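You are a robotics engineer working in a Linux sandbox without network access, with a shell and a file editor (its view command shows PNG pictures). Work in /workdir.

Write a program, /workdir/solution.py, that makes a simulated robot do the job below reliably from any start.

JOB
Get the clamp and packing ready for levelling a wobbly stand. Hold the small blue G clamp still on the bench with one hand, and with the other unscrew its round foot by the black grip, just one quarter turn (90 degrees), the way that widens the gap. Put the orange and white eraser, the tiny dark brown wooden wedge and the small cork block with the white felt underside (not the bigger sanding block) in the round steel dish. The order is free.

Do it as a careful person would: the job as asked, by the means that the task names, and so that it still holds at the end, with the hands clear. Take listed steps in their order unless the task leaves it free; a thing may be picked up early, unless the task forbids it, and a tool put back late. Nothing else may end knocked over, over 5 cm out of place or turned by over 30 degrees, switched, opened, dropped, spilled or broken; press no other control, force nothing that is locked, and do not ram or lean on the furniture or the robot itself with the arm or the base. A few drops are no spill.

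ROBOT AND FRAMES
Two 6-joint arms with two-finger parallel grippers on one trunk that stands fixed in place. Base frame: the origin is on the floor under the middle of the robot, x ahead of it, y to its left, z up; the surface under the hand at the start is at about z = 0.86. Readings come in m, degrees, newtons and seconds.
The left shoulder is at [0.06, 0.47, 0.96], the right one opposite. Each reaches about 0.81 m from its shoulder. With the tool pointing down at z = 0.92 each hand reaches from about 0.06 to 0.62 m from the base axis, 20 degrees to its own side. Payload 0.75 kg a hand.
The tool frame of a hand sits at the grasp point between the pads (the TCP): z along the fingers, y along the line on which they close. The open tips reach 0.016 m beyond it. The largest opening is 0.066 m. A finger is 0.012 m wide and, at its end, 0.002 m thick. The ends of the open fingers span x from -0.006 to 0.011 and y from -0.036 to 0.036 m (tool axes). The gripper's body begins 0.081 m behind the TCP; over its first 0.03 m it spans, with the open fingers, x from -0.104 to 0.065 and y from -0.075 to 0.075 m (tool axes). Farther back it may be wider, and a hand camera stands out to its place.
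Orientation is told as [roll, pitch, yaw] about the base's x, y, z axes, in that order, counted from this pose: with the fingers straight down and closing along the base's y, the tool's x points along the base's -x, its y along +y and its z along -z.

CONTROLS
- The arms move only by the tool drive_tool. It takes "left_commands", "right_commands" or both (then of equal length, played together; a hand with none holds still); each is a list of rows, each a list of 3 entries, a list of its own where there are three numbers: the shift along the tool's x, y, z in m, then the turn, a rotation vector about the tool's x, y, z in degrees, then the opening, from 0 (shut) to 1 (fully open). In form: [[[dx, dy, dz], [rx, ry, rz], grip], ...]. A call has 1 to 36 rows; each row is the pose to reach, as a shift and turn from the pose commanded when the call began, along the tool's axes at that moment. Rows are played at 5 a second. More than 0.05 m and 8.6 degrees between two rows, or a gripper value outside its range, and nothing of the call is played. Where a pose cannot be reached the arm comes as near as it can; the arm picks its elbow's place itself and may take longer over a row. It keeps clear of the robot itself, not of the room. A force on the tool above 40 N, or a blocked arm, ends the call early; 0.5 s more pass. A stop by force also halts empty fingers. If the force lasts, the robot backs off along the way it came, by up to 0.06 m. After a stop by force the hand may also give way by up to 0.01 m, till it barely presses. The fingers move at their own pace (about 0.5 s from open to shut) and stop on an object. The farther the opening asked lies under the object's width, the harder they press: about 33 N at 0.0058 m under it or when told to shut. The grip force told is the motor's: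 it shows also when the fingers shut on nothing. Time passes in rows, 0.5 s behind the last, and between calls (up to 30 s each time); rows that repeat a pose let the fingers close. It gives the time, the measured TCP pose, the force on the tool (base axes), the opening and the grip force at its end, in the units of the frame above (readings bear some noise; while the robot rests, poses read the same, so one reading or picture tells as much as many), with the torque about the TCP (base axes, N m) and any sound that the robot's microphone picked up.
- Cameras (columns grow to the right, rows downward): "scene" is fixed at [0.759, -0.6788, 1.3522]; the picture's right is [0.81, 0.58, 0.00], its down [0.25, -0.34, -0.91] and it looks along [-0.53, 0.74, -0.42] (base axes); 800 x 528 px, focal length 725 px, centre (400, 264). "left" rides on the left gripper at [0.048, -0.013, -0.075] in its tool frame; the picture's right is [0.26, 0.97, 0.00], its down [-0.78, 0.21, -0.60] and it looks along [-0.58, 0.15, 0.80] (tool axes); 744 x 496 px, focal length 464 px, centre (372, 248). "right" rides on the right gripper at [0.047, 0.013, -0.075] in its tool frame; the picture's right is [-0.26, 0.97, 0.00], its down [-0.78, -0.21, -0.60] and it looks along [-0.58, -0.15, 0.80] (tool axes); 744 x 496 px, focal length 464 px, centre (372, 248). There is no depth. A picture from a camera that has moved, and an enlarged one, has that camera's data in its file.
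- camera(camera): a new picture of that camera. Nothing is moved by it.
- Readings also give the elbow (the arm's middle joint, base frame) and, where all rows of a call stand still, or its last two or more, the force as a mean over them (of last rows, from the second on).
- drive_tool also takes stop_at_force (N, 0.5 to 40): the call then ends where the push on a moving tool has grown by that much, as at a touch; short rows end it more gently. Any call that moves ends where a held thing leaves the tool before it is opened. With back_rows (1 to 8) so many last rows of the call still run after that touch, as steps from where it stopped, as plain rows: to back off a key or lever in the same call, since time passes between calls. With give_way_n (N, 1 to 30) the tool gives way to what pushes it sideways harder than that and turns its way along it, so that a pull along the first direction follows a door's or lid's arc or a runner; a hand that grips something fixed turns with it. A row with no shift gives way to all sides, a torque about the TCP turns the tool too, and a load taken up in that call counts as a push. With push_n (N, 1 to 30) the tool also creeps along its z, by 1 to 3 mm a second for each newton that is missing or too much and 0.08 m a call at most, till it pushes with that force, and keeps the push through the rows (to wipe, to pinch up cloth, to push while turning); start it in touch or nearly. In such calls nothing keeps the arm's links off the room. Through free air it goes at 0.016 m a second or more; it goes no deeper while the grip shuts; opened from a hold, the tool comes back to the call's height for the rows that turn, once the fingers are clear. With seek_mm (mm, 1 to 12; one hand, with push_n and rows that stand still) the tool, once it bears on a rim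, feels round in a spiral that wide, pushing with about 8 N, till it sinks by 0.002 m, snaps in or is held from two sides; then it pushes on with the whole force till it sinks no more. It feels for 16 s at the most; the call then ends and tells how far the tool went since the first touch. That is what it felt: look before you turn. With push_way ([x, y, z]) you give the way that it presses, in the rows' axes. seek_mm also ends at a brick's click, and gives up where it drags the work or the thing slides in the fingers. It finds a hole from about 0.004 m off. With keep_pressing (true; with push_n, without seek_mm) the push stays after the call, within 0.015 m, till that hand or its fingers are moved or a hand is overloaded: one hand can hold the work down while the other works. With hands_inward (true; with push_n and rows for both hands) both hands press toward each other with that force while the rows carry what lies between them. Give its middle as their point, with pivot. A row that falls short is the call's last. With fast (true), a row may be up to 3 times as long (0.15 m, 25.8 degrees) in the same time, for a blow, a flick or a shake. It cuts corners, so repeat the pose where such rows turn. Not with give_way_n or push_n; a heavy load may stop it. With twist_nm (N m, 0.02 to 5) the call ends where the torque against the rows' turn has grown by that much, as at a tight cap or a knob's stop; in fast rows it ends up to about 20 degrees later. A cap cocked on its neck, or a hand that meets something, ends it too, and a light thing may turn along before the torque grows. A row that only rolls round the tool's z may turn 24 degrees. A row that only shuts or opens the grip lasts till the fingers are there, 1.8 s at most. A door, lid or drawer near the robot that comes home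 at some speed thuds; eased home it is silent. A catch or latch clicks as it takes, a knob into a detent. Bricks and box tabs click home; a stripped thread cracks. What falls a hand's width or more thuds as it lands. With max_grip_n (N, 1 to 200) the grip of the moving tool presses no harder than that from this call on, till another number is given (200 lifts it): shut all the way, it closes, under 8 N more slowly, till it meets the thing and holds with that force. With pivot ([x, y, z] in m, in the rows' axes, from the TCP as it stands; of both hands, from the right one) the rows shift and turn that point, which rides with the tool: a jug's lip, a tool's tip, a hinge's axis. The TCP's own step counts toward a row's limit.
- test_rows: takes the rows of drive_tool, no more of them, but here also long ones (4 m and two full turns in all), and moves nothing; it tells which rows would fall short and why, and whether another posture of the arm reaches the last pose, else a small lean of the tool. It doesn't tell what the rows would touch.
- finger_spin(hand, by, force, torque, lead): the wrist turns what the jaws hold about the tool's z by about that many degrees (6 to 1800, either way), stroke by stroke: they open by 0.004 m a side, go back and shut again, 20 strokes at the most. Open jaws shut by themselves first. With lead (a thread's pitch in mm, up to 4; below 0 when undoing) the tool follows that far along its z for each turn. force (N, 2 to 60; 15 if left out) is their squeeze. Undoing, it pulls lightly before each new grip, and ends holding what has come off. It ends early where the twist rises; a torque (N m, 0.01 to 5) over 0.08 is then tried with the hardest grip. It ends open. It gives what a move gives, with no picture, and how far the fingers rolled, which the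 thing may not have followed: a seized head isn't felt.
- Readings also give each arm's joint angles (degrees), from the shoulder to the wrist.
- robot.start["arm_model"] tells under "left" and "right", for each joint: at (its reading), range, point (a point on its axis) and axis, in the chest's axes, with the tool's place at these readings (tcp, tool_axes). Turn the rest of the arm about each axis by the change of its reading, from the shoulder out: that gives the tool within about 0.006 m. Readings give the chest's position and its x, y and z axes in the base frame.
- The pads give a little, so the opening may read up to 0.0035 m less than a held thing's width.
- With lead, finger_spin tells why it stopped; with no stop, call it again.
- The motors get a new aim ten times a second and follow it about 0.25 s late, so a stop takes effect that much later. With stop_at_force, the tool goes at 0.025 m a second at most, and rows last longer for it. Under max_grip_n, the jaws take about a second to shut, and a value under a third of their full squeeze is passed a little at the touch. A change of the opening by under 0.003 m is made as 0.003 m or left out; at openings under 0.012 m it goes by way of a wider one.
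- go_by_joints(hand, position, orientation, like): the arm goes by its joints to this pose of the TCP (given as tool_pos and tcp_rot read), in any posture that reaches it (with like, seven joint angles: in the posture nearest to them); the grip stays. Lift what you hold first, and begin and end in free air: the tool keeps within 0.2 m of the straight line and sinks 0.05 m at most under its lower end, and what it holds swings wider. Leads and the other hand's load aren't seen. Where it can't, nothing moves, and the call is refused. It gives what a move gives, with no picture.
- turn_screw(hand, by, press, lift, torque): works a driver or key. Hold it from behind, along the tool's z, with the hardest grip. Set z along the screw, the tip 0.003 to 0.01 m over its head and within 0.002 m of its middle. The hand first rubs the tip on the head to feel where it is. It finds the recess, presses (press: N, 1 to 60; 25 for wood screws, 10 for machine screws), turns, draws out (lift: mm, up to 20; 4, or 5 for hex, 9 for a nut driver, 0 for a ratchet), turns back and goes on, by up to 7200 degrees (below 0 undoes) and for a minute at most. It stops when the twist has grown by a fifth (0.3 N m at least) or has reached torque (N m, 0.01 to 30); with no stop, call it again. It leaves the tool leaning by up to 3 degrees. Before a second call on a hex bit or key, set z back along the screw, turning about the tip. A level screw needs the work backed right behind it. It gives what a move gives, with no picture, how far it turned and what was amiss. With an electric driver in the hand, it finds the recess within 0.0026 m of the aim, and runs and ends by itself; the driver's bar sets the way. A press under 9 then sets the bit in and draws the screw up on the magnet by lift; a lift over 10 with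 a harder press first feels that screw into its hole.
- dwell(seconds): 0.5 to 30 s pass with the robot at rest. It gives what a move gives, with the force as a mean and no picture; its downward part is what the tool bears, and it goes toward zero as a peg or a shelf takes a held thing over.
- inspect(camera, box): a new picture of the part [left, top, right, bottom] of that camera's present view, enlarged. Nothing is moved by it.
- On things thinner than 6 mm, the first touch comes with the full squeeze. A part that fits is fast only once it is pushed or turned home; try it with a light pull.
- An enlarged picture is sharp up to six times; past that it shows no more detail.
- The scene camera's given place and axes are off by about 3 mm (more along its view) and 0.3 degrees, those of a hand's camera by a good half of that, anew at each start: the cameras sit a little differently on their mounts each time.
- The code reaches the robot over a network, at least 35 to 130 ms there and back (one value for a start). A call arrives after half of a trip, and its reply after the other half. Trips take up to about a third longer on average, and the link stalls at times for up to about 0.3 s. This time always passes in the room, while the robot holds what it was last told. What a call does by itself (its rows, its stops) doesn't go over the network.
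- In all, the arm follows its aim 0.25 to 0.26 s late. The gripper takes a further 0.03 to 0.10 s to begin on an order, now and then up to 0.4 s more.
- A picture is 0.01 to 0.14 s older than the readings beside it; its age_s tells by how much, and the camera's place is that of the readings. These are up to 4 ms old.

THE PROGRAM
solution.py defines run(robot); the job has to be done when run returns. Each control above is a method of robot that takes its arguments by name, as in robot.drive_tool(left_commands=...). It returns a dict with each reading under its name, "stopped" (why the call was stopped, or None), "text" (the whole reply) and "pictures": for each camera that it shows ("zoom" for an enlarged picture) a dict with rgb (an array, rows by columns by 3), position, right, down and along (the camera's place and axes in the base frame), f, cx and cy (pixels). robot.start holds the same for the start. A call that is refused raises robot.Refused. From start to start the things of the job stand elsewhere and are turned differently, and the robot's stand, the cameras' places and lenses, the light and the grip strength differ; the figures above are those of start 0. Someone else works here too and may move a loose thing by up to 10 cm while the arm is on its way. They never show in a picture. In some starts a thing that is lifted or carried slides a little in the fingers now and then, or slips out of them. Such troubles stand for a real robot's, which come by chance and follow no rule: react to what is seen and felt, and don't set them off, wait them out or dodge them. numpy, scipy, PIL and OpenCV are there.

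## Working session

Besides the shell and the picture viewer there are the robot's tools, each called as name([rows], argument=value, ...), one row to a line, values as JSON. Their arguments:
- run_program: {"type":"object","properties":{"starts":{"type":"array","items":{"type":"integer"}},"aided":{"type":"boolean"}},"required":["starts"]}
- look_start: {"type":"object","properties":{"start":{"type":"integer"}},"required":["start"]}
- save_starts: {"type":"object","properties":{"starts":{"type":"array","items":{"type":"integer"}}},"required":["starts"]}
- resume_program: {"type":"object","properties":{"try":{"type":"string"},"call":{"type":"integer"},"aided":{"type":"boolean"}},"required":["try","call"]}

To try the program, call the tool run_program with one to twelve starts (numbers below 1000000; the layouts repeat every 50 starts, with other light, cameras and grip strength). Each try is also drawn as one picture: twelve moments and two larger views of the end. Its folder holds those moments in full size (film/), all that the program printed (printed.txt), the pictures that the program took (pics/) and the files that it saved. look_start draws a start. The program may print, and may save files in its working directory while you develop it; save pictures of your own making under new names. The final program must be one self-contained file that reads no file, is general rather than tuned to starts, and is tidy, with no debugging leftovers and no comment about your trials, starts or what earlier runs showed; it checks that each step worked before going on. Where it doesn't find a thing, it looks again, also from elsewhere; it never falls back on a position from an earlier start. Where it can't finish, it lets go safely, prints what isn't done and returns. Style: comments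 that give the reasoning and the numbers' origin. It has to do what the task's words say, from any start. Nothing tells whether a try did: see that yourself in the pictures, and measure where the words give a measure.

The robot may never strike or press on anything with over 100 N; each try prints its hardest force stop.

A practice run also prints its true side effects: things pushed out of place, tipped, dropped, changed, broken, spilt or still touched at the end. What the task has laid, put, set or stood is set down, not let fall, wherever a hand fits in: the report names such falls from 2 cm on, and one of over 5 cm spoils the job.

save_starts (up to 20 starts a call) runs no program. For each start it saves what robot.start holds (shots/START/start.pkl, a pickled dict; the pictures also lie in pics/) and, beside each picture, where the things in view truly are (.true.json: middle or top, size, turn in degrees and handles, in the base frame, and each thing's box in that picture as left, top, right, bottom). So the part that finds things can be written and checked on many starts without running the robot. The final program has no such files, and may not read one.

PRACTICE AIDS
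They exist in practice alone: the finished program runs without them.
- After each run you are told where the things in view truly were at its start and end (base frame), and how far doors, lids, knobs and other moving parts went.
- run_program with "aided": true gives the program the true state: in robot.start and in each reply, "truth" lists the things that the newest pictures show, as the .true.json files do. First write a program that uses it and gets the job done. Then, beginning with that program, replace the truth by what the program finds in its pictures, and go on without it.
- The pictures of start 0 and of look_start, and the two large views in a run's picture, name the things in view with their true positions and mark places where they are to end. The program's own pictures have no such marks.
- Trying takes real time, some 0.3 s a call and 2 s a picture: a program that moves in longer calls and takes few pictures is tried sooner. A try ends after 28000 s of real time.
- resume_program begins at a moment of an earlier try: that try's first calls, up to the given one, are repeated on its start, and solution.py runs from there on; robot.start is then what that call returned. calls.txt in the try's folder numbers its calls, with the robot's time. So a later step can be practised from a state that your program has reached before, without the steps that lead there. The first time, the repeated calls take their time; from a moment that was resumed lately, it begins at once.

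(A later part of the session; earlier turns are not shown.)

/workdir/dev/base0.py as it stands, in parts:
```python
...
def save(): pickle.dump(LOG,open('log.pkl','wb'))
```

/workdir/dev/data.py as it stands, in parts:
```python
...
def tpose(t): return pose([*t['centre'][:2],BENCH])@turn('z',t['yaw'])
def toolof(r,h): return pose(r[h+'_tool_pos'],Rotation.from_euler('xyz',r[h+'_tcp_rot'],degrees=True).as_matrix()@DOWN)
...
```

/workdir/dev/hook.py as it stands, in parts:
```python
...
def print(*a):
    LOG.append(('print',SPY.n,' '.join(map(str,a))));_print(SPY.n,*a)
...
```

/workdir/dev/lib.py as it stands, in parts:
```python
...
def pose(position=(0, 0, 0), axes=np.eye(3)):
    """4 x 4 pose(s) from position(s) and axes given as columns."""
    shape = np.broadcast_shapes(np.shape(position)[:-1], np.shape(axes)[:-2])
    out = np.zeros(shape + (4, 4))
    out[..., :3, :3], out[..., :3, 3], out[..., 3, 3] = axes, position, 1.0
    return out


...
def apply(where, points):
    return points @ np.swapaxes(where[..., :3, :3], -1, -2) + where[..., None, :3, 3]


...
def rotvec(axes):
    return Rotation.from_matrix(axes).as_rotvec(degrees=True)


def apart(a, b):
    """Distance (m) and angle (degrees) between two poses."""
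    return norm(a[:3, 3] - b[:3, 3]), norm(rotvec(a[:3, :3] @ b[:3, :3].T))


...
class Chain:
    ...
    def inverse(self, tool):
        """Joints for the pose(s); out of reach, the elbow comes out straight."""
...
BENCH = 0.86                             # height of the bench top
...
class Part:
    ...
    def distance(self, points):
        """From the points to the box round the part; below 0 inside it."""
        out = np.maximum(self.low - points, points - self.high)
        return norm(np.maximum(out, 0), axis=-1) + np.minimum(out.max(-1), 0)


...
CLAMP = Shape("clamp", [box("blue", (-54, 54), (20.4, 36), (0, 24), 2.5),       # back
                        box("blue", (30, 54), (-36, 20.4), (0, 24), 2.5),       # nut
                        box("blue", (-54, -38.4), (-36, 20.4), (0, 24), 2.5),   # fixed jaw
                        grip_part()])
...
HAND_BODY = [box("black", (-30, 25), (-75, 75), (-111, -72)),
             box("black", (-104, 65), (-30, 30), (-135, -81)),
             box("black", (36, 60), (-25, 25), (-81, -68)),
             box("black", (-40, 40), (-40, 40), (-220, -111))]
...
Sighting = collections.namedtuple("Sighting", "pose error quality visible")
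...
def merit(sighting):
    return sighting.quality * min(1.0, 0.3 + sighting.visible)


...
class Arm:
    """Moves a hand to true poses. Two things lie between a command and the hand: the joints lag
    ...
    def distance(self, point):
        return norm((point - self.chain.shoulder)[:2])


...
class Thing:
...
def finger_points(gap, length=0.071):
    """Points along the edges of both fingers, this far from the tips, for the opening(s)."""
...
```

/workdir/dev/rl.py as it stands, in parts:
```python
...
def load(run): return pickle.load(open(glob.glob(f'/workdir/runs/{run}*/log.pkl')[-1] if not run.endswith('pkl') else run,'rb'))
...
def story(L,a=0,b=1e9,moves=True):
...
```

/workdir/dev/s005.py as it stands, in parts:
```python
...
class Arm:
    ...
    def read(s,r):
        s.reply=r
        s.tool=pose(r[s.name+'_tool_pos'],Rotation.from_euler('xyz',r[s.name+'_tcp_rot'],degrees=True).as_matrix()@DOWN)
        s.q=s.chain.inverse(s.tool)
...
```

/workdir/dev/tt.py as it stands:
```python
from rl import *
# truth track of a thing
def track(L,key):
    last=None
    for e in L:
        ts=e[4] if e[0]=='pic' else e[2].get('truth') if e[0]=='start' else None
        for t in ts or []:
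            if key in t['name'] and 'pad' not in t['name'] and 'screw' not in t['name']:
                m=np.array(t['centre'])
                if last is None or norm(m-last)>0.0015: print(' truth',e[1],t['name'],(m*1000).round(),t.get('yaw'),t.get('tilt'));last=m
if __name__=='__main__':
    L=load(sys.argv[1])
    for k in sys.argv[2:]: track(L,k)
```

View /workdir/v/a.jpg

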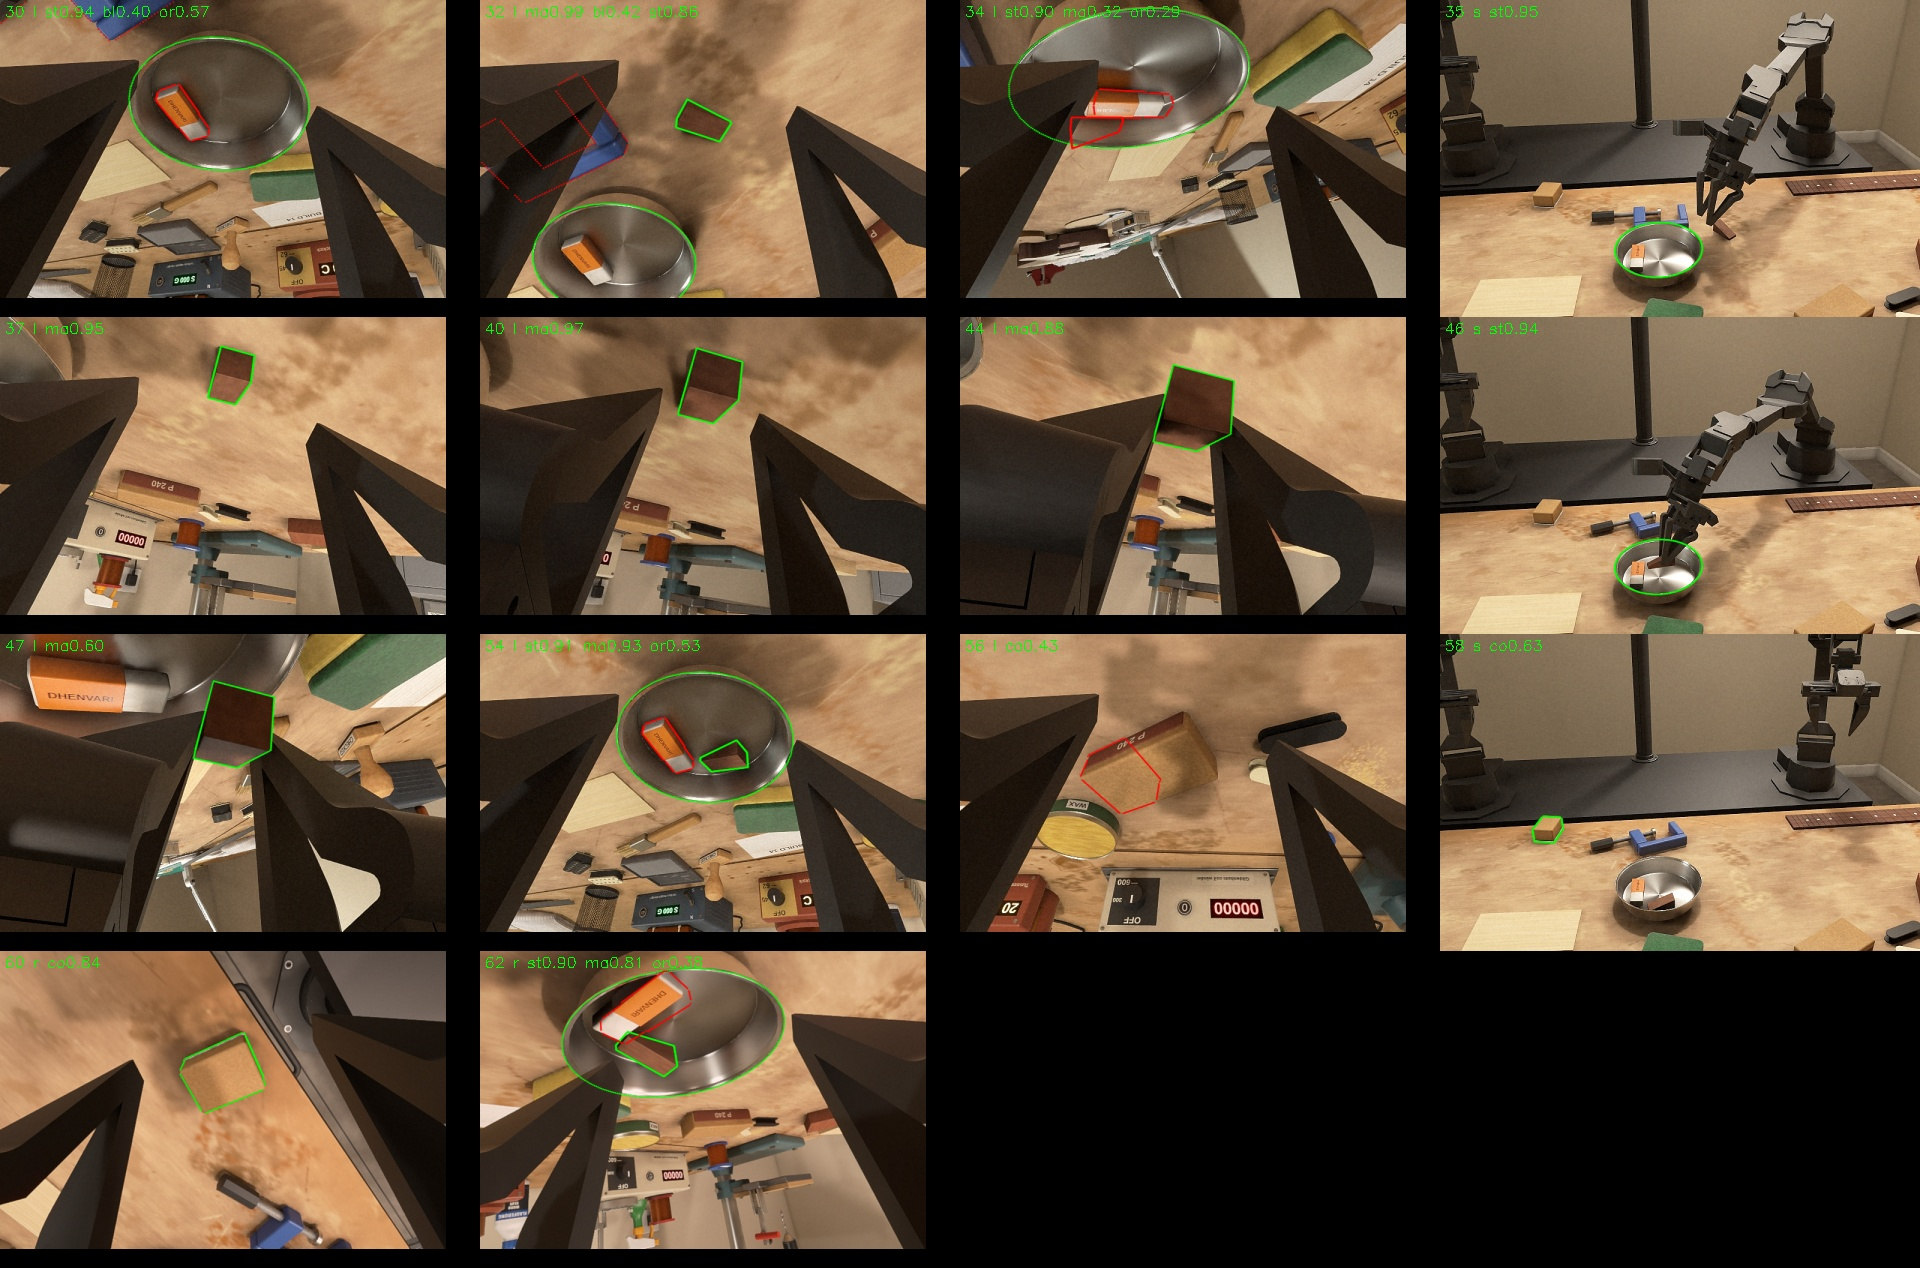

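```bash
cd /workdir/dev && cat > t_path.py <<'E'
from tt import *
def path(L,n):
    "true-ish poses along the rows of call n (from the reading before it)"
    st=L[0][2];prev=st;err={'left':np.eye(4),'right':np.eye(4)}
    for e in L:
        if e[0]=='call':
            if e[1]==n: break
            prev=e[4]
    h='left' if 'left_commands' in e[3] else 'right'
    d=next(x for x in L if x[0]=='follow' and x[1]>=n)[2]
    rows=e[3][h+'_commands'];S=np.array([pose(r[0],Rotation.from_rotvec(r[1],degrees=True).as_matrix()) for r in rows])
    end=toolof(e[4],h);A=toolof(prev,h)
    return h,A@S@d['error'],e[4][h+'_finger_gap'],e,prev
if __name__=='__main__':
    L=load(sys.argv[1]);h,T,gap,e,prev=path(L,int(sys.argv[2]))
    class R: start=L[0][2]
    a=Arm(R,h);tr={t['name']:t for t in R.start['truth']};cl=Thing(CLAMP,tpose(tr['small G clamp']))
    for t in T:
        f=apply(t,finger_points(gap));b=apply(t,np.concatenate([p.corners for p in HAND_BODY]))
        print((t[:3,3]*1000).round(),a.chain.inverse(t).round(),'finger low %.0f body low %.0f | to clamp %.0f %.0f'%((f[:,2].min()-BENCH)*1000,(b[:,2].min()-BENCH)*1000,cl.distance(f).min()*1000,cl.distance(b).min()*1000))
    print(prev[h+'_joint angles'],e[4][h+'_joint angles'],e[4]['time']-prev['time'],e[4]['text'][:300])
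E
python t_path.py 015_start16 36; cat ../runs/015_start16/printed.txt; ls ../runs/015_start16 ../runs/015_start16/film; sed -n 33,38p ../runs/015_start16/calls.txt
```

```text
[529.  85. 965.] [-36.  48.  60. -13.  46.  59.] finger low 76 body low 125 | to clamp 75 123
[530.  82. 971.] [-37.  48.  59. -12.  47.  58.] finger low 82 body low 131 | to clamp 79 126
[ 526.   82. 1002.] [-37.  51.  58. -12.  48.  55.] finger low 113 body low 158 | to clamp 102 150
[ 521.   81. 1001.] [-38.  51.  58. -10.  49.  51.] finger low 113 body low 159 | to clamp 100 151
[ 516.   80. 1001.] [-38.  51.  58.  -9.  51.  45.] finger low 114 body low 161 | to clamp 98 152
[ 510.   79. 1000.] [-39.  51.  57.  -7.  52.  39.] finger low 114 body low 163 | to clamp 96 153
[503.  79. 999.] [-40.  51.  56.  -5.  55.  33.] finger low 115 body low 165 | to clamp 94 155
[495.  78. 998.] [-41.  51.  56.  -3.  57.  25.] finger low 115 body low 167 | to clamp 92 157
[488.  78. 997.] [-42.  51.  55.  -1.  59.  17.] finger low 115 body low 169 | to clamp 92 159
[480.  78. 996.] [-43.  51.  55.   1.  62.   8.] finger low 115 body low 171 | to clamp 91 159
[472.  79. 994.] [-45.  51.  55.   4.  64.  -0.] finger low 114 body low 173 | to clamp 90 157
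[468.  79. 980.] [-45.  50.  55.   5.  65.  -5.] finger low 100 body low 162 | to clamp 76 145
[465.  80. 966.] [-46.  48.  54.   6.  66. -10.] finger low 86 body low 150 | to clamp 62 132
[457.  81. 964.] [-47.  48.  54.   9.  69. -19.] finger low 84 body low 150 | to clamp 60 129
[451.  82. 962.] [-49.  48.  54.  11.  71. -28.] finger low 82 body low 149 | to clamp 58 127
[442.  87. 955.] [-50.  48.  55.  14.  73. -37.] finger low 75 body low 142 | to clamp 51 120
[436.  89. 953.] [-51.  47.  55.  16.  74. -47.] finger low 72 body low 138 | to clamp 48 117
[431.  91. 951.] [-52.  47.  56.  19.  76. -55.] finger low 70 body low 134 | to clamp 46 113
[427.  93. 949.] [-53.  47.  56.  21.  77. -63.] finger low 68 body low 130 | to clamp 44 109
[422.  94. 947.] [-54.  47.  56.  23.  78. -71.] finger low 66 body low 125 | to clamp 42 105
[419.  96. 945.] [-55.  46.  57.  25.  79. -78.] finger low 64 body low 121 | to clamp 40 101
[416.  97. 944.] [-56.  46.  57.  27.  79. -84.] finger low 63 body low 117 | to clamp 39 98
[414.  98. 942.] [-57.  46.  58.  28.  80. -89.] finger low 62 body low 114 | to clamp 38 95
[412.  98. 941.] [-57.  46.  58.  29.  80. -93.] finger low 62 body low 111 | to clamp 38 93
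[411.  99. 940.] [-58.  46.  58.  30.  81. -96.] finger low 61 body low 109 | to clamp 37 91
[410.  99. 940.] [-58.  46.  58.  30.  81. -98.] finger low 61 body low 108 | to clamp 37 90
[410.  99. 940.] [-58.  46.  58.  31.  81. -99.] finger low 62 body low 108 | to clamp 38 91
[410.  99. 940.] [-58.  46.  58.  31.  81. -99.] finger low 62 body low 108 | to clamp 38 91
[35.6, 31.0, 0.0, 70.0, 14.5, 46.2, -61.3] [57.5, 32.7, 0.0, 70.5, -30.3, 79.1, 98.3] 7.400000000000006 
calls 169 sim 286 real 455
../runs/015_start16:
calls.txt
film
film.png
log.pkl
pics
printed.txt
solution.py

../runs/015_start16/film:
00_0s.png
01_24s.png
02_43s.png
03_57s.png
04_80s.png
05_94s.png
06_118s.png
07_134s.png
08_166s.png
09_198s.png
10_248s.png
11_286s.png
33 66.3 s drive_tool
34 66.3 s camera
35 67.4 s camera
36 73.7 s drive_tool
37 73.7 s camera
38 75.2 s drive_tool
```

```bash
cd /workdir/dev && python - <<'E'
from tt import *
for f in sorted(glob.glob('/workdir/runs/0[01][0-9]_start*/log.pkl')):
    if f.split('/')[-2][:3]<'009': continue
    L=pickle.load(open(f,'rb'));last={};out=[]
    grips=[e[1] for e in L if e[0]=='call' and e[2]=='drive_tool' and any(len(e[3].get(h+'_commands',[]))==3 and e[3][h+'_commands'][0][2]==0 for h in('left','right'))]
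    for e in L:
        ts=e[4] if e[0]=='pic' else e[2].get('truth') if e[0]=='start' else None
        for t in ts or []:
            if t['name'] in SH:
                m=np.array(t['centre']);k=t['name']
                if k in last and norm(m-last[k][0])>0.02 and abs(m[2]-last[k][0][2])<0.003 and m[2]<0.885: out.append('%s %d-%d %.0fmm %.0fdeg'%(k.split()[-1],last[k][2],e[1],norm(m-last[k][0])*1000,(t['yaw']-last[k][1]+180)%360-180))
                last[k]=m,t['yaw'],e[1]
    print(f.split('/')[-2],out)
E
python - <<'E'
from PIL import Image
ims=[Image.open('/workdir/runs/015_start16/film/%s.png'%n) for n in('03_57s','04_80s')]
w,h=ims[0].size;print(w,h);o=Image.new('RGB',(2*w,h));[o.paste(i,(k*w,0)) for k,i in enumerate(ims)];o.save('/workdir/v/b.png')
E
```

```text
009_start0 ['wedge 38-40 53mm -11deg']
009_start19 []
009_start8 []
010_start1 []
010_start13 []
010_start15 ['wedge 33-35 62mm -1deg']
010_start18 []
010_start2 ['wedge 38-41 91mm 12deg']
010_start20 ['eraser 12-15 81mm 3deg', 'wedge 61-68 23mm -10deg']
010_start21 []
010_start28 []
010_start3 ['dish 7-9 83mm 0deg']
010_start5 []
011_start10 []
011_start11 ['dish 7-9 60mm 0deg']
011_start12 []
011_start14 ['dish 7-9 52mm 2deg']
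011_start16 ['dish 7-9 57mm 2deg']
011_start17 ['wedge 69-72 84mm 0deg']
011_start4 ['dish 7-9 70mm -4deg']
011_start6 ['eraser 34-36 70mm -12deg', 'dish 34-36 57mm -13deg', 'wedge 69-72 61mm 0deg']
011_start7 []
011_start9 []
013_start10 ['dish 7-9 63mm -2deg']
013_start12 []
013_start16 []
013_start22 ['block 64-67 75mm -5deg']
013_start23 []
013_start24 []
013_start25 []
013_start26 ['wedge 35-37 89mm 7deg']
013_start6 []
013_start7 []
015_start10 []
015_start12 []
015_start16 ['clamp 35-37 59mm 18deg']
015_start22 []
015_start23 ['eraser 12-15 95mm 7deg']
015_start24 ['wedge 36-39 64mm 2deg']
015_start25 []
015_start26 []
015_start27 ['wedge 40-43 78mm 8deg']
015_start29 ['eraser 12-15 68mm -2deg']
015_start6 ['eraser 10-12 75mm -5deg']
015_start7 ['wedge 44-46 82mm 9deg']
640 400
```

```bash
cd /workdir/dev && cp ../solution.py sol_015.py && python - <<'E'
from tt import *
L=load('015_start16');rows=next(e for e in L if e[0]=='call' and e[1]==36)[3]['left_commands']
for e in L:
    if e[0]=='follow' and 33<=e[1]<=41: print(e[1],(e[2]['error'][:3,3]*1000).round(1),rotvec(e[2]['error'][:3,:3]).round(1),(e[2]['reading'][:3,3]*1000).round(),(e[2]['tool'][:3,3]*1000).round())
open('../solution.py','w').write(open('lib.py').read()+'''
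ROWS=%r
def run(robot):
    S=[np.eye(4)]+[pose(r[0],Rotation.from_rotvec(r[1],degrees=True).as_matrix()) for r in ROWS]
    cuts=[0,7,11,14,17,20,len(ROWS)]
    for a,b in zip(cuts,cuts[1:]):
        r=robot.drive_tool(left_commands=[[m[:3,3].tolist(),rotvec(m[:3,:3]).tolist(),1] for m in inv(S[a])@np.array(S[a+1:b+1])])
        p=robot.camera(camera='scene')
        print(b,r['left_tool_pos'],r['left_wrist_force'],[(t['centre'],t['yaw']) for t in p['truth'] if t['name'] in('small G clamp','mahogany wedge')])
'''%(rows,))
E
```

```text
33 [ 0.4 -0.  -1.6] [-0.5  0.1 -0.1] [534.  86. 966.] [533.  87. 967.]
36 [ 0.4 -0.  -1.6] [-0.5  0.1 -0.1] [414. 100. 938.] [413.  99. 940.]
39 [ 2.3 -2.8 -5.9] [ 0.5 -0.8  0.2] [439. 121. 903.] [436. 116. 907.]
41 [ 2.4 -3.  -5.8] [ 0.5 -0.5  0.2] [454. 133. 877.] [452. 128. 881.]
```

resume_program(try="015_start16", call=35, aided=true)

```text
start 16: the program ran to its end; ended at 77 s after 12 calls; force stops 0; side effects: none; picture: runs/016_start16/film.png
truly, at the start (base frame, m): small G clamp middle [0.415, 0.012, 0.872], turned -90.0 degrees; small G clamp screw middle [0.39, -0.084, 0.872], turned to 0.0 degrees (shut -4320.0, open 2880.0); eraser middle [0.597, 0.246, 0.866], turned -70.0 degrees; steel parts dish middle [0.542, 0.001, 0.881], turned -3.0 degrees; mahogany wedge middle [0.461, 0.135, 0.87], turned 35.0 degrees; felt-faced cork rubbing block middle [0.297, -0.23, 0.876], turned 169.0 degrees; small G clamp pad middle [0.39, 0.011, 0.872], slid to 0.0 (shut -0.036, open 0.024); maple headstock veneer middle [0.595, -0.22, 0.861], turned -93.0 degrees; middle bench drawer middle [0.453, -0.2, 0.731], slid to 0.0 (shut 0.0, open 0.34)
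truly, at the end (base frame, m): small G clamp middle [0.356, 0.01, 0.872], turned -72.0 degrees; small G clamp screw middle [0.361, -0.088, 0.872], turned to -0.0 degrees (shut -4320.0, open 2880.0); eraser middle [0.539, -0.037, 0.88], turned -5.0 degrees; steel parts dish middle [0.542, 0.001, 0.881], turned -3.0 degrees; mahogany wedge middle [0.461, 0.135, 0.87], turned 35.0 degrees; felt-faced cork rubbing block middle [0.297, -0.23, 0.876], turned 169.0 degrees; small G clamp pad middle [0.332, 0.002, 0.872], slid to -0.0 (shut -0.036, open 0.024); sponge middle [0.69, 0.01, 0.876]; sanding block middle [0.7, 0.25, 0.875], turned -63.0 degrees; maple headstock veneer middle [0.595, -0.22, 0.861], turned -93.0 degrees; black pickup bobbin middle [0.67, 0.38, 0.867], turned -74.0 degrees; open wax tin middle [0.805, 0.15, 0.872], turned -104.0 degrees; caliper slider middle [0.584, -0.589, 0.867], slid to -0.0 (shut 0.0, open 0.11); glue brush middle [0.7, -0.18, 0.867], turned -77.0 degrees; left bench drawer middle [0.453, 0.45, 0.731], slid to 0.0 (shut 0.0, open 0.34); cavity cover template middle [0.544, -0.65, 0.862], turned -90.0 degrees
truly, parts that move: small G clamp screw turns from -4320 (shut) to 2880 (open) degrees: 0 at the start, 0 to 0 on the way, -0 at the end; small G clamp pad slides from -36 (shut) to 24 (open) mm: 0 at the start, 0 to 0 on the way, -0 at the end; middle bench drawer slides from 0 (shut) to 340 (open) mm: 0 at the start, 0 to 0 on the way, 0 at the end; caliper slider slides from 0 (shut) to 110 (open) mm: -0 at the start, -0 to -0 on the way, -0 at the end; left bench drawer slides from 0 (shut) to 340 (open) mm: 0 at the start, 0 to 0 on the way, 0 at the end
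7 [0.5054, 0.0808, 0.969] [-0.7, 1.9, -9.4] [([0.415, 0.012, 0.872], -90.0), ([0.461, 0.135, 0.87], 35.0)]
11 [0.4748, 0.0811, 0.9664] [1.1, -0.6, -8.7] [([0.415, 0.012, 0.872], -90.0), ([0.461, 0.135, 0.87], 35.0)]
14 [0.4587, 0.084, 0.9578] [-15.5, 16.8, -4.4] [([0.401, 0.012, 0.872], -85.0), ([0.461, 0.135, 0.87], 35.0)]
17 [0.4403, 0.089, 0.9529] [3.0, -2.5, 4.4] [([0.356, 0.01, 0.872], -72.0), ([0.461, 0.135, 0.87], 35.0)]
20 [0.4262, 0.0942, 0.947] [2.8, -1.8, 4.7] [([0.356, 0.01, 0.872], -72.0), ([0.461, 0.135, 0.87], 35.0)]
28 [0.4133, 0.0997, 0.939] [2.1, -1.8, 3.4] [([0.356, 0.01, 0.872], -72.0), ([0.461, 0.135, 0.87], 35.0)]
```

```bash
cd /workdir/dev && python -c "
from tt import *
L=load('015_start16');story(L,76,112);story(L,160,170)
"; cat > ../solution.py <<'E'
def run(robot):
    robot.dwell(seconds=0.5)
E
```

```text
76 r pack/swing 2 to [530.  16. 949.] err [ 0.2 -1.1 -0.3] 0.3
77 r pack/straight 6 to [530.  16. 901.] err [-0.7  0.7  2.2] 0.3
77 down cork block {'at': [531.0, 19.0, 875.0]}
78 r grip 52.0 -> 51.7 F 0.2 [-2.8, -2.6, 2.5]
79 r pack/straight 5 to [530.  16. 949.] err [-1.1  0.6  3.5] 0.4
80 r hover/swing 5 to [ 457.  -56. 1014.] err [-0.3  0.3 -2.4] 0.4
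81 in dish cork block {'merit': 0.89, 'due': 1.0, 'at': [523.0, 29.0, 874.0]}
81 in dish wedge {'merit': 1.15, 'due': 1.0, 'at': [573.0, 11.0, 873.0]}
81 in dish eraser {'merit': 0.62, 'due': 1.0, 'at': [536.0, -29.0, 874.0]}
82 r park/swing 18 to [ 290. -400. 1080.] err [1.7 0.4 0.4] 0.2
83 l hover/swing 17 to [ 363.   47. 1011.] err [ 0.7 -1.5  1.9] 0.3
85 l hover/swing 3 to [ 314.   49. 1011.] err [ 0.9 -0.  -2.5] 0.4
87 l approach/swing 19 to [371.  62. 953.] err [1.5 1.6 1.6] 0.5
89 l grip 31.6 -> 32.0 F 0.0 [5.7, -4.2, 6.1]
90 l approach/straight 4 to [350.  55. 913.] err [ 1.1 -0.1  0.9] 0.7
92 l approach/straight 4 to [336.  51. 886.] err [-0.3  0.5 -0.4] 0.3
93 l grip 0.0 -> 15.6 F 33.2 [1.6, -0.1, 6.7]
94 l unscrew/hold_clamp 1 to [336.  51. 883.] err [0. 0. 2.] 0.0
95 r unscrew/swing 13 to [ 379. -154.  990.] err [ 0.9 -0.9 -1.5] 0.6
96 r unscrew/straight 4 to [ 379. -154.  950.] err [-0.3  0.1  0.1] 0.2
97 angle 3.4157009097673843 truth 0.0
97 grip {'expected': 0.0, 'angle': 3.42}
97 stroke {'by': 22.5, 'roll': -4.08, 'lean': 25.0, 'cost': 0.48}
98 r approach/swing 2 to [ 384. -152.  950.] err [-2.3  0.4 -0.6] 0.4
100 r grip 31.0 -> 30.9 F 0.1 [-10.8, -4.9, -0.3]
101 r approach/straight 4 to [ 374. -129.  912.] err [-0.3 -1.3 -1. ] 0.5
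103 r approach/straight 4 to [ 367. -113.  887.] err [-0.8 -0.1 -0.4] 0.1
104 r grip 0.0 -> 19.0 F 32.9 [1.4, -1.0, 7.4]
105 r <lambda>/unscrew 8 to [ 362. -115.  886.] err [-0.2 -0.7 -0.6] 0.4
106 r grip 28.0 -> 28.2 F 0.0 [11.1, 8.1, -5.1]
107 r withdraw/straight 7 to [ 355. -161.  948.] err [-0.5  0.   1.6] 0.4
108 r grip 66.0 -> 66.0 F 0.1 [9.8, 7.7, -3.8]
109 angle 21.692297989599552 truth 20.9
109 grip {'expected': 25.92, 'angle': 21.69}
109 stroke {'by': 23.91, 'roll': -23.31, 'lean': 25.0, 'cost': 0.37}
110 r approach/swing 9 to [ 408. -144.  944.] err [ 0.3  1.4 -0.5] 0.4
112 r grip 31.0 -> 30.9 F 0.2 [-13.4, -7.4, -1.4]
160 r grip 27.7 -> 27.9 F 0.1 [10.6, 9.7, -3.5]
161 r withdraw/straight 7 to [ 374. -155.  951.] err [-0.   0.3  2.3] 0.2
162 r grip 66.0 -> 66.0 F 0.1 [2.0, 1.9, -8.1]
163 angle 93.20377046274682 truth 94.2
163 grip {'expected': 93.42, 'angle': 93.2}
164 r park/swing 15 to [ 290. -400. 1080.] err [-0.3  0.2 -1.3] 0.2
165 l grip 24.6 -> 24.8 F 0.0 [0.4, -0.7, -1.0]
166 l withdraw/straight 7 to [371.  63. 952.] err [ 0.1 -1.2  0.2] 0.8
167 l hover/swing 19 to [ 456.   58. 1014.] err [-0.9  0.8  1.3] 0.3
168 in dish cork block {'merit': 0.93, 'due': 1.0, 'at': [529.0, 22.0, 874.0]}
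168 in dish wedge {'merit': 0.95, 'due': 1.0, 'at': [577.0, 1.0, 873.0]}
168 in dish eraser {'merit': 0.58, 'due': 1.0, 'at': [538.0, -38.0, 874.0]}
169 l park/swing 17 to [ 290.  400. 1080.] err [ 0.5 -0.7 -0.1] 0.3
```

resume_program(try="015_start16", call=86, aided=true)

```text
start 16: the program ran to its end; ended at 162 s after 1 calls; force stops 0; side effects: none; picture: runs/017_start16/film.png
truly, at the start (base frame, m): small G clamp middle [0.415, 0.012, 0.872], turned -90.0 degrees; small G clamp screw middle [0.39, -0.084, 0.872], turned to 0.0 degrees (shut -4320.0, open 2880.0); eraser middle [0.597, 0.246, 0.866], turned -70.0 degrees; steel parts dish middle [0.542, 0.001, 0.881], turned -3.0 degrees; mahogany wedge middle [0.461, 0.135, 0.87], turned 35.0 degrees; felt-faced cork rubbing block middle [0.297, -0.23, 0.876], turned 169.0 degrees; small G clamp pad middle [0.39, 0.011, 0.872], slid to 0.0 (shut -0.036, open 0.024); maple headstock veneer middle [0.595, -0.22, 0.861], turned -93.0 degrees; middle bench drawer middle [0.453, -0.2, 0.731], slid to 0.0 (shut 0.0, open 0.34)
truly, at the end (base frame, m): small G clamp middle [0.356, 0.01, 0.872], turned -72.0 degrees; small G clamp screw middle [0.361, -0.088, 0.872], turned to -0.0 degrees (shut -4320.0, open 2880.0); eraser middle [0.539, -0.037, 0.88], turned -5.0 degrees; steel parts dish middle [0.542, 0.001, 0.881], turned -3.0 degrees; mahogany wedge middle [0.577, 0.002, 0.884], turned -83.0 degrees; felt-faced cork rubbing block middle [0.53, 0.023, 0.89], turned -119.0 degrees; small G clamp pad middle [0.332, 0.002, 0.872], slid to -0.0 (shut -0.036, open 0.024); sponge middle [0.69, 0.01, 0.876]; caliper slider middle [0.584, -0.589, 0.867], slid to -0.0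 (shut 0.0, open 0.11); maple headstock veneer middle [0.595, -0.22, 0.861], turned -93.0 degrees; cavity cover template middle [0.544, -0.65, 0.862], turned -90.0 degrees; vernier caliper middle [0.562, -0.642, 0.866], turned -106.0 degrees
truly, parts that move: small G clamp screw turns from -4320 (shut) to 2880 (open) degrees: 0 at the start, 0 to 0 on the way, -0 at the end; small G clamp pad slides from -36 (shut) to 24 (open) mm: 0 at the start, 0 to 0 on the way, -0 at the end; middle bench drawer slides from 0 (shut) to 340 (open) mm: 0 at the start, 0 to 0 on the way, 0 at the end; caliper slider slides from 0 (shut) to 110 (open) mm: -0 at the start, -0 to -0 on the way, -0 at the end; glue pot dial turns from 0 (shut) to 180 (open) degrees: 0 at the start, 0 to 0 on the way, 0 at the end
```

resume_program(try="015_start16", call=95, aided=true)

```text
start 16: the program ran to its end; ended at 179 s after 1 calls; force stops 0; side effects: g clamp is still touched; picture: runs/018_start16/film.png
truly, at the start (base frame, m): small G clamp middle [0.415, 0.012, 0.872], turned -90.0 degrees; small G clamp screw middle [0.39, -0.084, 0.872], turned to 0.0 degrees (shut -4320.0, open 2880.0); eraser middle [0.597, 0.246, 0.866], turned -70.0 degrees; steel parts dish middle [0.542, 0.001, 0.881], turned -3.0 degrees; mahogany wedge middle [0.461, 0.135, 0.87], turned 35.0 degrees; felt-faced cork rubbing block middle [0.297, -0.23, 0.876], turned 169.0 degrees; small G clamp pad middle [0.39, 0.011, 0.872], slid to 0.0 (shut -0.036, open 0.024); maple headstock veneer middle [0.595, -0.22, 0.861], turned -93.0 degrees; middle bench drawer middle [0.453, -0.2, 0.731], slid to 0.0 (shut 0.0, open 0.34)
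truly, at the end (base frame, m): small G clamp middle [0.356, 0.011, 0.872], turned -72.0 degrees; small G clamp screw middle [0.361, -0.088, 0.872], turned to 0.0 degrees (shut -4320.0, open 2880.0); eraser middle [0.539, -0.037, 0.88], turned -5.0 degrees; steel parts dish middle [0.542, 0.001, 0.881], turned -3.0 degrees; mahogany wedge middle [0.577, 0.002, 0.884], turned -83.0 degrees; felt-faced cork rubbing block middle [0.53, 0.023, 0.89], turned -119.0 degrees; small G clamp pad middle [0.332, 0.002, 0.872], slid to 0.0 (shut -0.036, open 0.024); maple headstock veneer middle [0.595, -0.22, 0.861], turned -93.0 degrees; sponge middle [0.69, 0.01, 0.876]; sanding block middle [0.7, 0.25, 0.875], turned -63.0 degrees
truly, parts that move: small G clamp screw turns from -4320 (shut) to 2880 (open) degrees: 0 at the start, 0 to 0 on the way, 0 at the end; small G clamp pad slides from -36 (shut) to 24 (open) mm: 0 at the start, 0 to 0 on the way, 0 at the end; middle bench drawer slides from 0 (shut) to 340 (open) mm: 0 at the start, 0 to 0 on the way, 0 at the end; caliper slider slides from 0 (shut) to 110 (open) mm: -0 at the start, -0 to -0 on the way, -0 at the end
```

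```bash
cd /workdir && cat > solution.py <<'E'
def run(robot):
    robot.drive_tool(left_commands=[[[0,0,0],[0,0,0],0.4]]*3)
    robot.drive_tool(left_commands=[[[0.0015*k,0,-0.01*k],[0,0,0],0.4] for k in range(1,10)])
    robot.dwell(seconds=1)
E
```

```text
(no output)
```

resume_program(try="015_start16", call=95, aided=true)

```text
start 16: the program ran to its end; ended at 184 s after 3 calls; force stops 0; side effects: none; picture: runs/019_start16/film.png
truly, at the start (base frame, m): small G clamp middle [0.415, 0.012, 0.872], turned -90.0 degrees; small G clamp screw middle [0.39, -0.084, 0.872], turned to 0.0 degrees (shut -4320.0, open 2880.0); eraser middle [0.597, 0.246, 0.866], turned -70.0 degrees; steel parts dish middle [0.542, 0.001, 0.881], turned -3.0 degrees; mahogany wedge middle [0.461, 0.135, 0.87], turned 35.0 degrees; felt-faced cork rubbing block middle [0.297, -0.23, 0.876], turned 169.0 degrees; small G clamp pad middle [0.39, 0.011, 0.872], slid to 0.0 (shut -0.036, open 0.024); maple headstock veneer middle [0.595, -0.22, 0.861], turned -93.0 degrees; middle bench drawer middle [0.453, -0.2, 0.731], slid to 0.0 (shut 0.0, open 0.34)
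truly, at the end (base frame, m): small G clamp middle [0.356, 0.011, 0.872], turned -72.0 degrees; small G clamp screw middle [0.361, -0.088, 0.872], turned to 0.0 degrees (shut -4320.0, open 2880.0); eraser middle [0.539, -0.037, 0.88], turned -5.0 degrees; steel parts dish middle [0.542, 0.001, 0.881], turned -3.0 degrees; mahogany wedge middle [0.577, 0.002, 0.884], turned -83.0 degrees; felt-faced cork rubbing block middle [0.53, 0.023, 0.89], turned -119.0 degrees; small G clamp pad middle [0.332, 0.002, 0.872], slid to 0.0 (shut -0.036, open 0.024); maple headstock veneer middle [0.595, -0.22, 0.861], turned -93.0 degrees; sponge middle [0.69, 0.01, 0.876]; sanding block middle [0.7, 0.25, 0.875], turned -63.0 degrees; black pickup bobbin middle [0.67, 0.38, 0.867], turned -74.0 degrees
truly, parts that move: small G clamp screw turns from -4320 (shut) to 2880 (open) degrees: 0 at the start, 0 to 0 on the way, 0 at the end; small G clamp pad slides from -36 (shut) to 24 (open) mm: 0 at the start, 0 to 0 on the way, 0 at the end; middle bench drawer slides from 0 (shut) to 340 (open) mm: 0 at the start, 0 to 0 on the way, 0 at the end
```

resume_program(try="015_start16", call=109, aided=true)

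```text
start 16: the program ran to its end; ended at 201 s after 3 calls; force stops 0; side effects: none; picture: runs/020_start16/film.png
truly, at the start (base frame, m): small G clamp middle [0.415, 0.012, 0.872], turned -90.0 degrees; small G clamp screw middle [0.39, -0.084, 0.872], turned to 0.0 degrees (shut -4320.0, open 2880.0); eraser middle [0.597, 0.246, 0.866], turned -70.0 degrees; steel parts dish middle [0.542, 0.001, 0.881], turned -3.0 degrees; mahogany wedge middle [0.461, 0.135, 0.87], turned 35.0 degrees; felt-faced cork rubbing block middle [0.297, -0.23, 0.876], turned 169.0 degrees; small G clamp pad middle [0.39, 0.011, 0.872], slid to 0.0 (shut -0.036, open 0.024); maple headstock veneer middle [0.595, -0.22, 0.861], turned -93.0 degrees; middle bench drawer middle [0.453, -0.2, 0.731], slid to 0.0 (shut 0.0, open 0.34)
truly, at the end (base frame, m): small G clamp middle [0.356, 0.011, 0.872], turned -72.0 degrees; small G clamp screw middle [0.361, -0.088, 0.872], turned to 20.9 degrees (shut -4320.0, open 2880.0); eraser middle [0.539, -0.037, 0.88], turned -5.0 degrees; steel parts dish middle [0.542, 0.001, 0.881], turned -3.0 degrees; mahogany wedge middle [0.577, 0.002, 0.884], turned -83.0 degrees; felt-faced cork rubbing block middle [0.53, 0.023, 0.89], turned -119.0 degrees; small G clamp pad middle [0.332, 0.002, 0.872], slid to 0.0002 (shut -0.036, open 0.024); maple headstock veneer middle [0.595, -0.22, 0.861], turned -93.0 degrees; sponge middle [0.69, 0.01, 0.876]; sanding block middle [0.7, 0.25, 0.875], turned -63.0 degrees; black pickup bobbin middle [0.67, 0.38, 0.867], turned -74.0 degrees
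truly, parts that move: small G clamp screw turns from -4320 (shut) to 2880 (open) degrees: 0 at the start, -0.2 to 20.9 on the way, 20.9 at the end; small G clamp pad slides from -36 (shut) to 24 (open) mm: 0 at the start, 0 to 0.2 on the way, 0.2 at the end; middle bench drawer slides from 0 (shut) to 340 (open) mm: 0 at the start, 0 to 0 on the way, 0 at the end
```

resume_program(try="015_start16", call=164, aided=true)

```text
start 16: the program ran to its end; ended at 275 s after 3 calls; force stops 0; side effects: g clamp was pushed out of place; picture: runs/021_start16/film.png
truly, at the start (base frame, m): small G clamp middle [0.415, 0.012, 0.872], turned -90.0 degrees; small G clamp screw middle [0.39, -0.084, 0.872], turned to 0.0 degrees (shut -4320.0, open 2880.0); eraser middle [0.597, 0.246, 0.866], turned -70.0 degrees; steel parts dish middle [0.542, 0.001, 0.881], turned -3.0 degrees; mahogany wedge middle [0.461, 0.135, 0.87], turned 35.0 degrees; felt-faced cork rubbing block middle [0.297, -0.23, 0.876], turned 169.0 degrees; small G clamp pad middle [0.39, 0.011, 0.872], slid to 0.0 (shut -0.036, open 0.024); maple headstock veneer middle [0.595, -0.22, 0.861], turned -93.0 degrees; middle bench drawer middle [0.453, -0.2, 0.731], slid to 0.0 (shut 0.0, open 0.34)
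truly, at the end (base frame, m): small G clamp middle [0.357, 0.012, 0.872], turned -71.0 degrees; small G clamp screw middle [0.365, -0.088, 0.872], turned to 94.2 degrees (shut -4320.0, open 2880.0); eraser middle [0.539, -0.037, 0.88], turned -5.0 degrees; steel parts dish middle [0.542, 0.001, 0.881], turned -3.0 degrees; mahogany wedge middle [0.577, 0.002, 0.884], turned -83.0 degrees; felt-faced cork rubbing block middle [0.53, 0.023, 0.89], turned -119.0 degrees; small G clamp pad middle [0.334, 0.002, 0.872], slid to 0.0008 (shut -0.036, open 0.024); sponge middle [0.69, 0.01, 0.876]; maple headstock veneer middle [0.595, -0.22, 0.861], turned -93.0 degrees; sanding block middle [0.7, 0.25, 0.875], turned -63.0 degrees; caliper slider middle [0.584, -0.589, 0.867], slid to -0.0 (shut 0.0, open 0.11); cavity cover template middle [0.544, -0.65, 0.862], turned -90.0 degrees; vernier caliper middle [0.562, -0.642, 0.866], turned -106.0 degrees; glue brush middle [0.7, -0.18, 0.867], turned -77.0 degrees; black pickup bobbin middle [0.67, 0.38, 0.867], turned -74.0 degrees
truly, parts that move: small G clamp screw turns from -4320 (shut) to 2880 (open) degrees: 0 at the start, 0 to 94.2 on the way, 94.2 at the end; small G clamp pad slides from -36 (shut) to 24 (open) mm: 0 at the start, 0 to 0.8 on the way, 0.8 at the end; middle bench drawer slides from 0 (shut) to 340 (open) mm: 0 at the start, 0 to 0 on the way, 0 at the end; caliper slider slides from 0 (shut) to 110 (open) mm: -0 at the start, -0 to -0 on the way, -0 at the end
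```

```bash
cd /workdir && cat > solution.py <<'E'
def run(robot):
    robot.drive_tool(left_commands=[[[0,0.003*k,0],[0,0,0],0] for k in range(1,6)])
    robot.drive_tool(left_commands=[[[0,0,0],[0,0,0],0.4]]*3)
    robot.drive_tool(left_commands=[[[0.0015*k,0,-0.01*k],[0,0,0],0.4] for k in range(1,10)])
    robot.dwell(seconds=1)
E
```

```text
(no output)
```

resume_program(try="015_start16", call=95, aided=true)

```text
start 16: the program ran to its end; ended at 185 s after 4 calls; force stops 0; side effects: g clamp was pushed out of place; picture: runs/022_start16/film.png
truly, at the start (base frame, m): small G clamp middle [0.415, 0.012, 0.872], turned -90.0 degrees; small G clamp screw middle [0.39, -0.084, 0.872], turned to 0.0 degrees (shut -4320.0, open 2880.0); eraser middle [0.597, 0.246, 0.866], turned -70.0 degrees; steel parts dish middle [0.542, 0.001, 0.881], turned -3.0 degrees; mahogany wedge middle [0.461, 0.135, 0.87], turned 35.0 degrees; felt-faced cork rubbing block middle [0.297, -0.23, 0.876], turned 169.0 degrees; small G clamp pad middle [0.39, 0.011, 0.872], slid to 0.0 (shut -0.036, open 0.024); maple headstock veneer middle [0.595, -0.22, 0.861], turned -93.0 degrees; middle bench drawer middle [0.453, -0.2, 0.731], slid to 0.0 (shut 0.0, open 0.34)
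truly, at the end (base frame, m): small G clamp middle [0.359, 0.0, 0.872], turned -72.0 degrees; small G clamp screw middle [0.365, -0.098, 0.872], turned to 0.0 degrees (shut -4320.0, open 2880.0); eraser middle [0.539, -0.037, 0.88], turned -5.0 degrees; steel parts dish middle [0.542, 0.001, 0.881], turned -3.0 degrees; mahogany wedge middle [0.577, 0.002, 0.884], turned -83.0 degrees; felt-faced cork rubbing block middle [0.53, 0.023, 0.89], turned -119.0 degrees; small G clamp pad middle [0.336, -0.008, 0.872], slid to 0.0 (shut -0.036, open 0.024); maple headstock veneer middle [0.595, -0.22, 0.861], turned -93.0 degrees; sponge middle [0.69, 0.01, 0.876]; sanding block middle [0.7, 0.25, 0.875], turned -63.0 degrees; black pickup bobbin middle [0.67, 0.38, 0.867], turned -74.0 degrees
truly, parts that move: small G clamp screw turns from -4320 (shut) to 2880 (open) degrees: 0 at the start, 0 to 0 on the way, 0 at the end; small G clamp pad slides from -36 (shut) to 24 (open) mm: 0 at the start, 0 to 0 on the way, 0 at the end; middle bench drawer slides from 0 (shut) to 340 (open) mm: 0 at the start, 0 to 0 on the way, 0 at the end
```

```bash
cd /workdir/dev && cp sol_015.py ../solution.py && python - <<'E'
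from tt import *
for f in sorted(glob.glob('/workdir/runs/0[01][0-9]_start*/log.pkl')):
    if f.split('/')[-2][:3] not in('009','010','011','015'): continue
    L=pickle.load(open(f,'rb'));T=tpose(next(t for t in L[0][2]['truth'] if t['name']=='small G clamp'))
    first=max((Sighting(*e[2]['s']) for e in L if e[0]=='sight' and e[1]==0 and e[2]['mat']=='blue'),key=merit,default=None)
    hold=next(e for e in L if e[0]=='plan_hold')[2]['pose']
    an=[(round(e[2]['angle']-e[2]['truth'],1) if e[2]['angle'] is not None else None) for e in L if e[0]=='grip_angle']
    end=[e[2]['truth'] for e in L if e[0]=='grip_angle'][-1]
    print(f.split('/')[-2],'scene %.2f %s %.0f'%(merit(first),((first.pose-T)[:2,3]*1000).round(),apart(first.pose,T)[1]),'| hand %s %.0f'%(((hold-T)[:2,3]*1000).round(),apart(hold,T)[1]),'| angle errs',[None if a is None else float(a) for a in an],end)
E
```

```text
009_start0 scene 0.83 [0. 5.] 1 | hand [6. 0.] 0 | angle errs [-0.4, 1.3, -0.3, 1.0, 4.5, 0.2] 87.3
009_start19 scene 0.97 [5. 4.] 0 | hand [-3. -4.] 0 | angle errs [-0.0, -0.2, -1.3, -0.6, -2.5] 89.7
009_start8 scene 0.83 [-5. -1.] 1 | hand [ 1. -5.] 1 | angle errs [1.3, 1.2, -0.4, 0.8, 0.4, -0.6] 90.7
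010_start1 scene 0.66 [-5.  9.] 0 | hand [ 5. -8.] 3 | angle errs [-0.5, -0.1, 0.3, 0.0, 0.1, 0.1, 0.2] 89.5
010_start13 scene 0.79 [-12.  13.] 1 | hand [10. -2.] 0 | angle errs [0.7, 0.6, -0.0, 0.1, -0.2] 90.8
010_start15 scene 0.69 [ 6. -1.] 2 | hand [ 0. -1.] 3 | angle errs [-2.5, -0.9, 0.4, 0.1, 1.3] 89.2
010_start18 scene 0.75 [-2.  3.] 1 | hand [-2.  6.] 4 | angle errs [1.5, 1.5, 0.2, 1.1, 2.8, -0.0] 88.9
010_start2 scene 0.69 [  0. -11.] 0 | hand [2. 0.] 0 | angle errs [0.4, -0.4, -0.7, -2.3, -0.1, -1.3] 91.5
010_start20 scene 0.62 [ 2. -3.] 0 | hand [2. 4.] 2 | angle errs [0.6, 0.9, -0.4, -0.2, -0.4] 90.2
010_start21 scene 0.68 [11. 24.] 1 | hand [-2. -1.] 2 | angle errs [2.1, 1.7, -2.0, -0.7, -0.1] 92.1
010_start28 scene 0.81 [-2.  1.] 1 | hand [-4. -4.] 0 | angle errs [0.2, 0.0, -0.1, 0.2, 0.3] 89.9
010_start3 scene 0.64 [1. 0.] 0 | hand [2. 2.] 3 | angle errs [-2.1, -1.2, -0.9, -0.8, -1.3] 88.3
010_start5 scene 0.61 [-3. -7.] 0 | hand [1. 4.] 1 | angle errs [2.0, 0.7, -0.0, 0.2, -0.1, -1.3] 92.4Traceback (most recent call last):
  File "<stdin>", line 8, in <module>
IndexError: list index out of range
```

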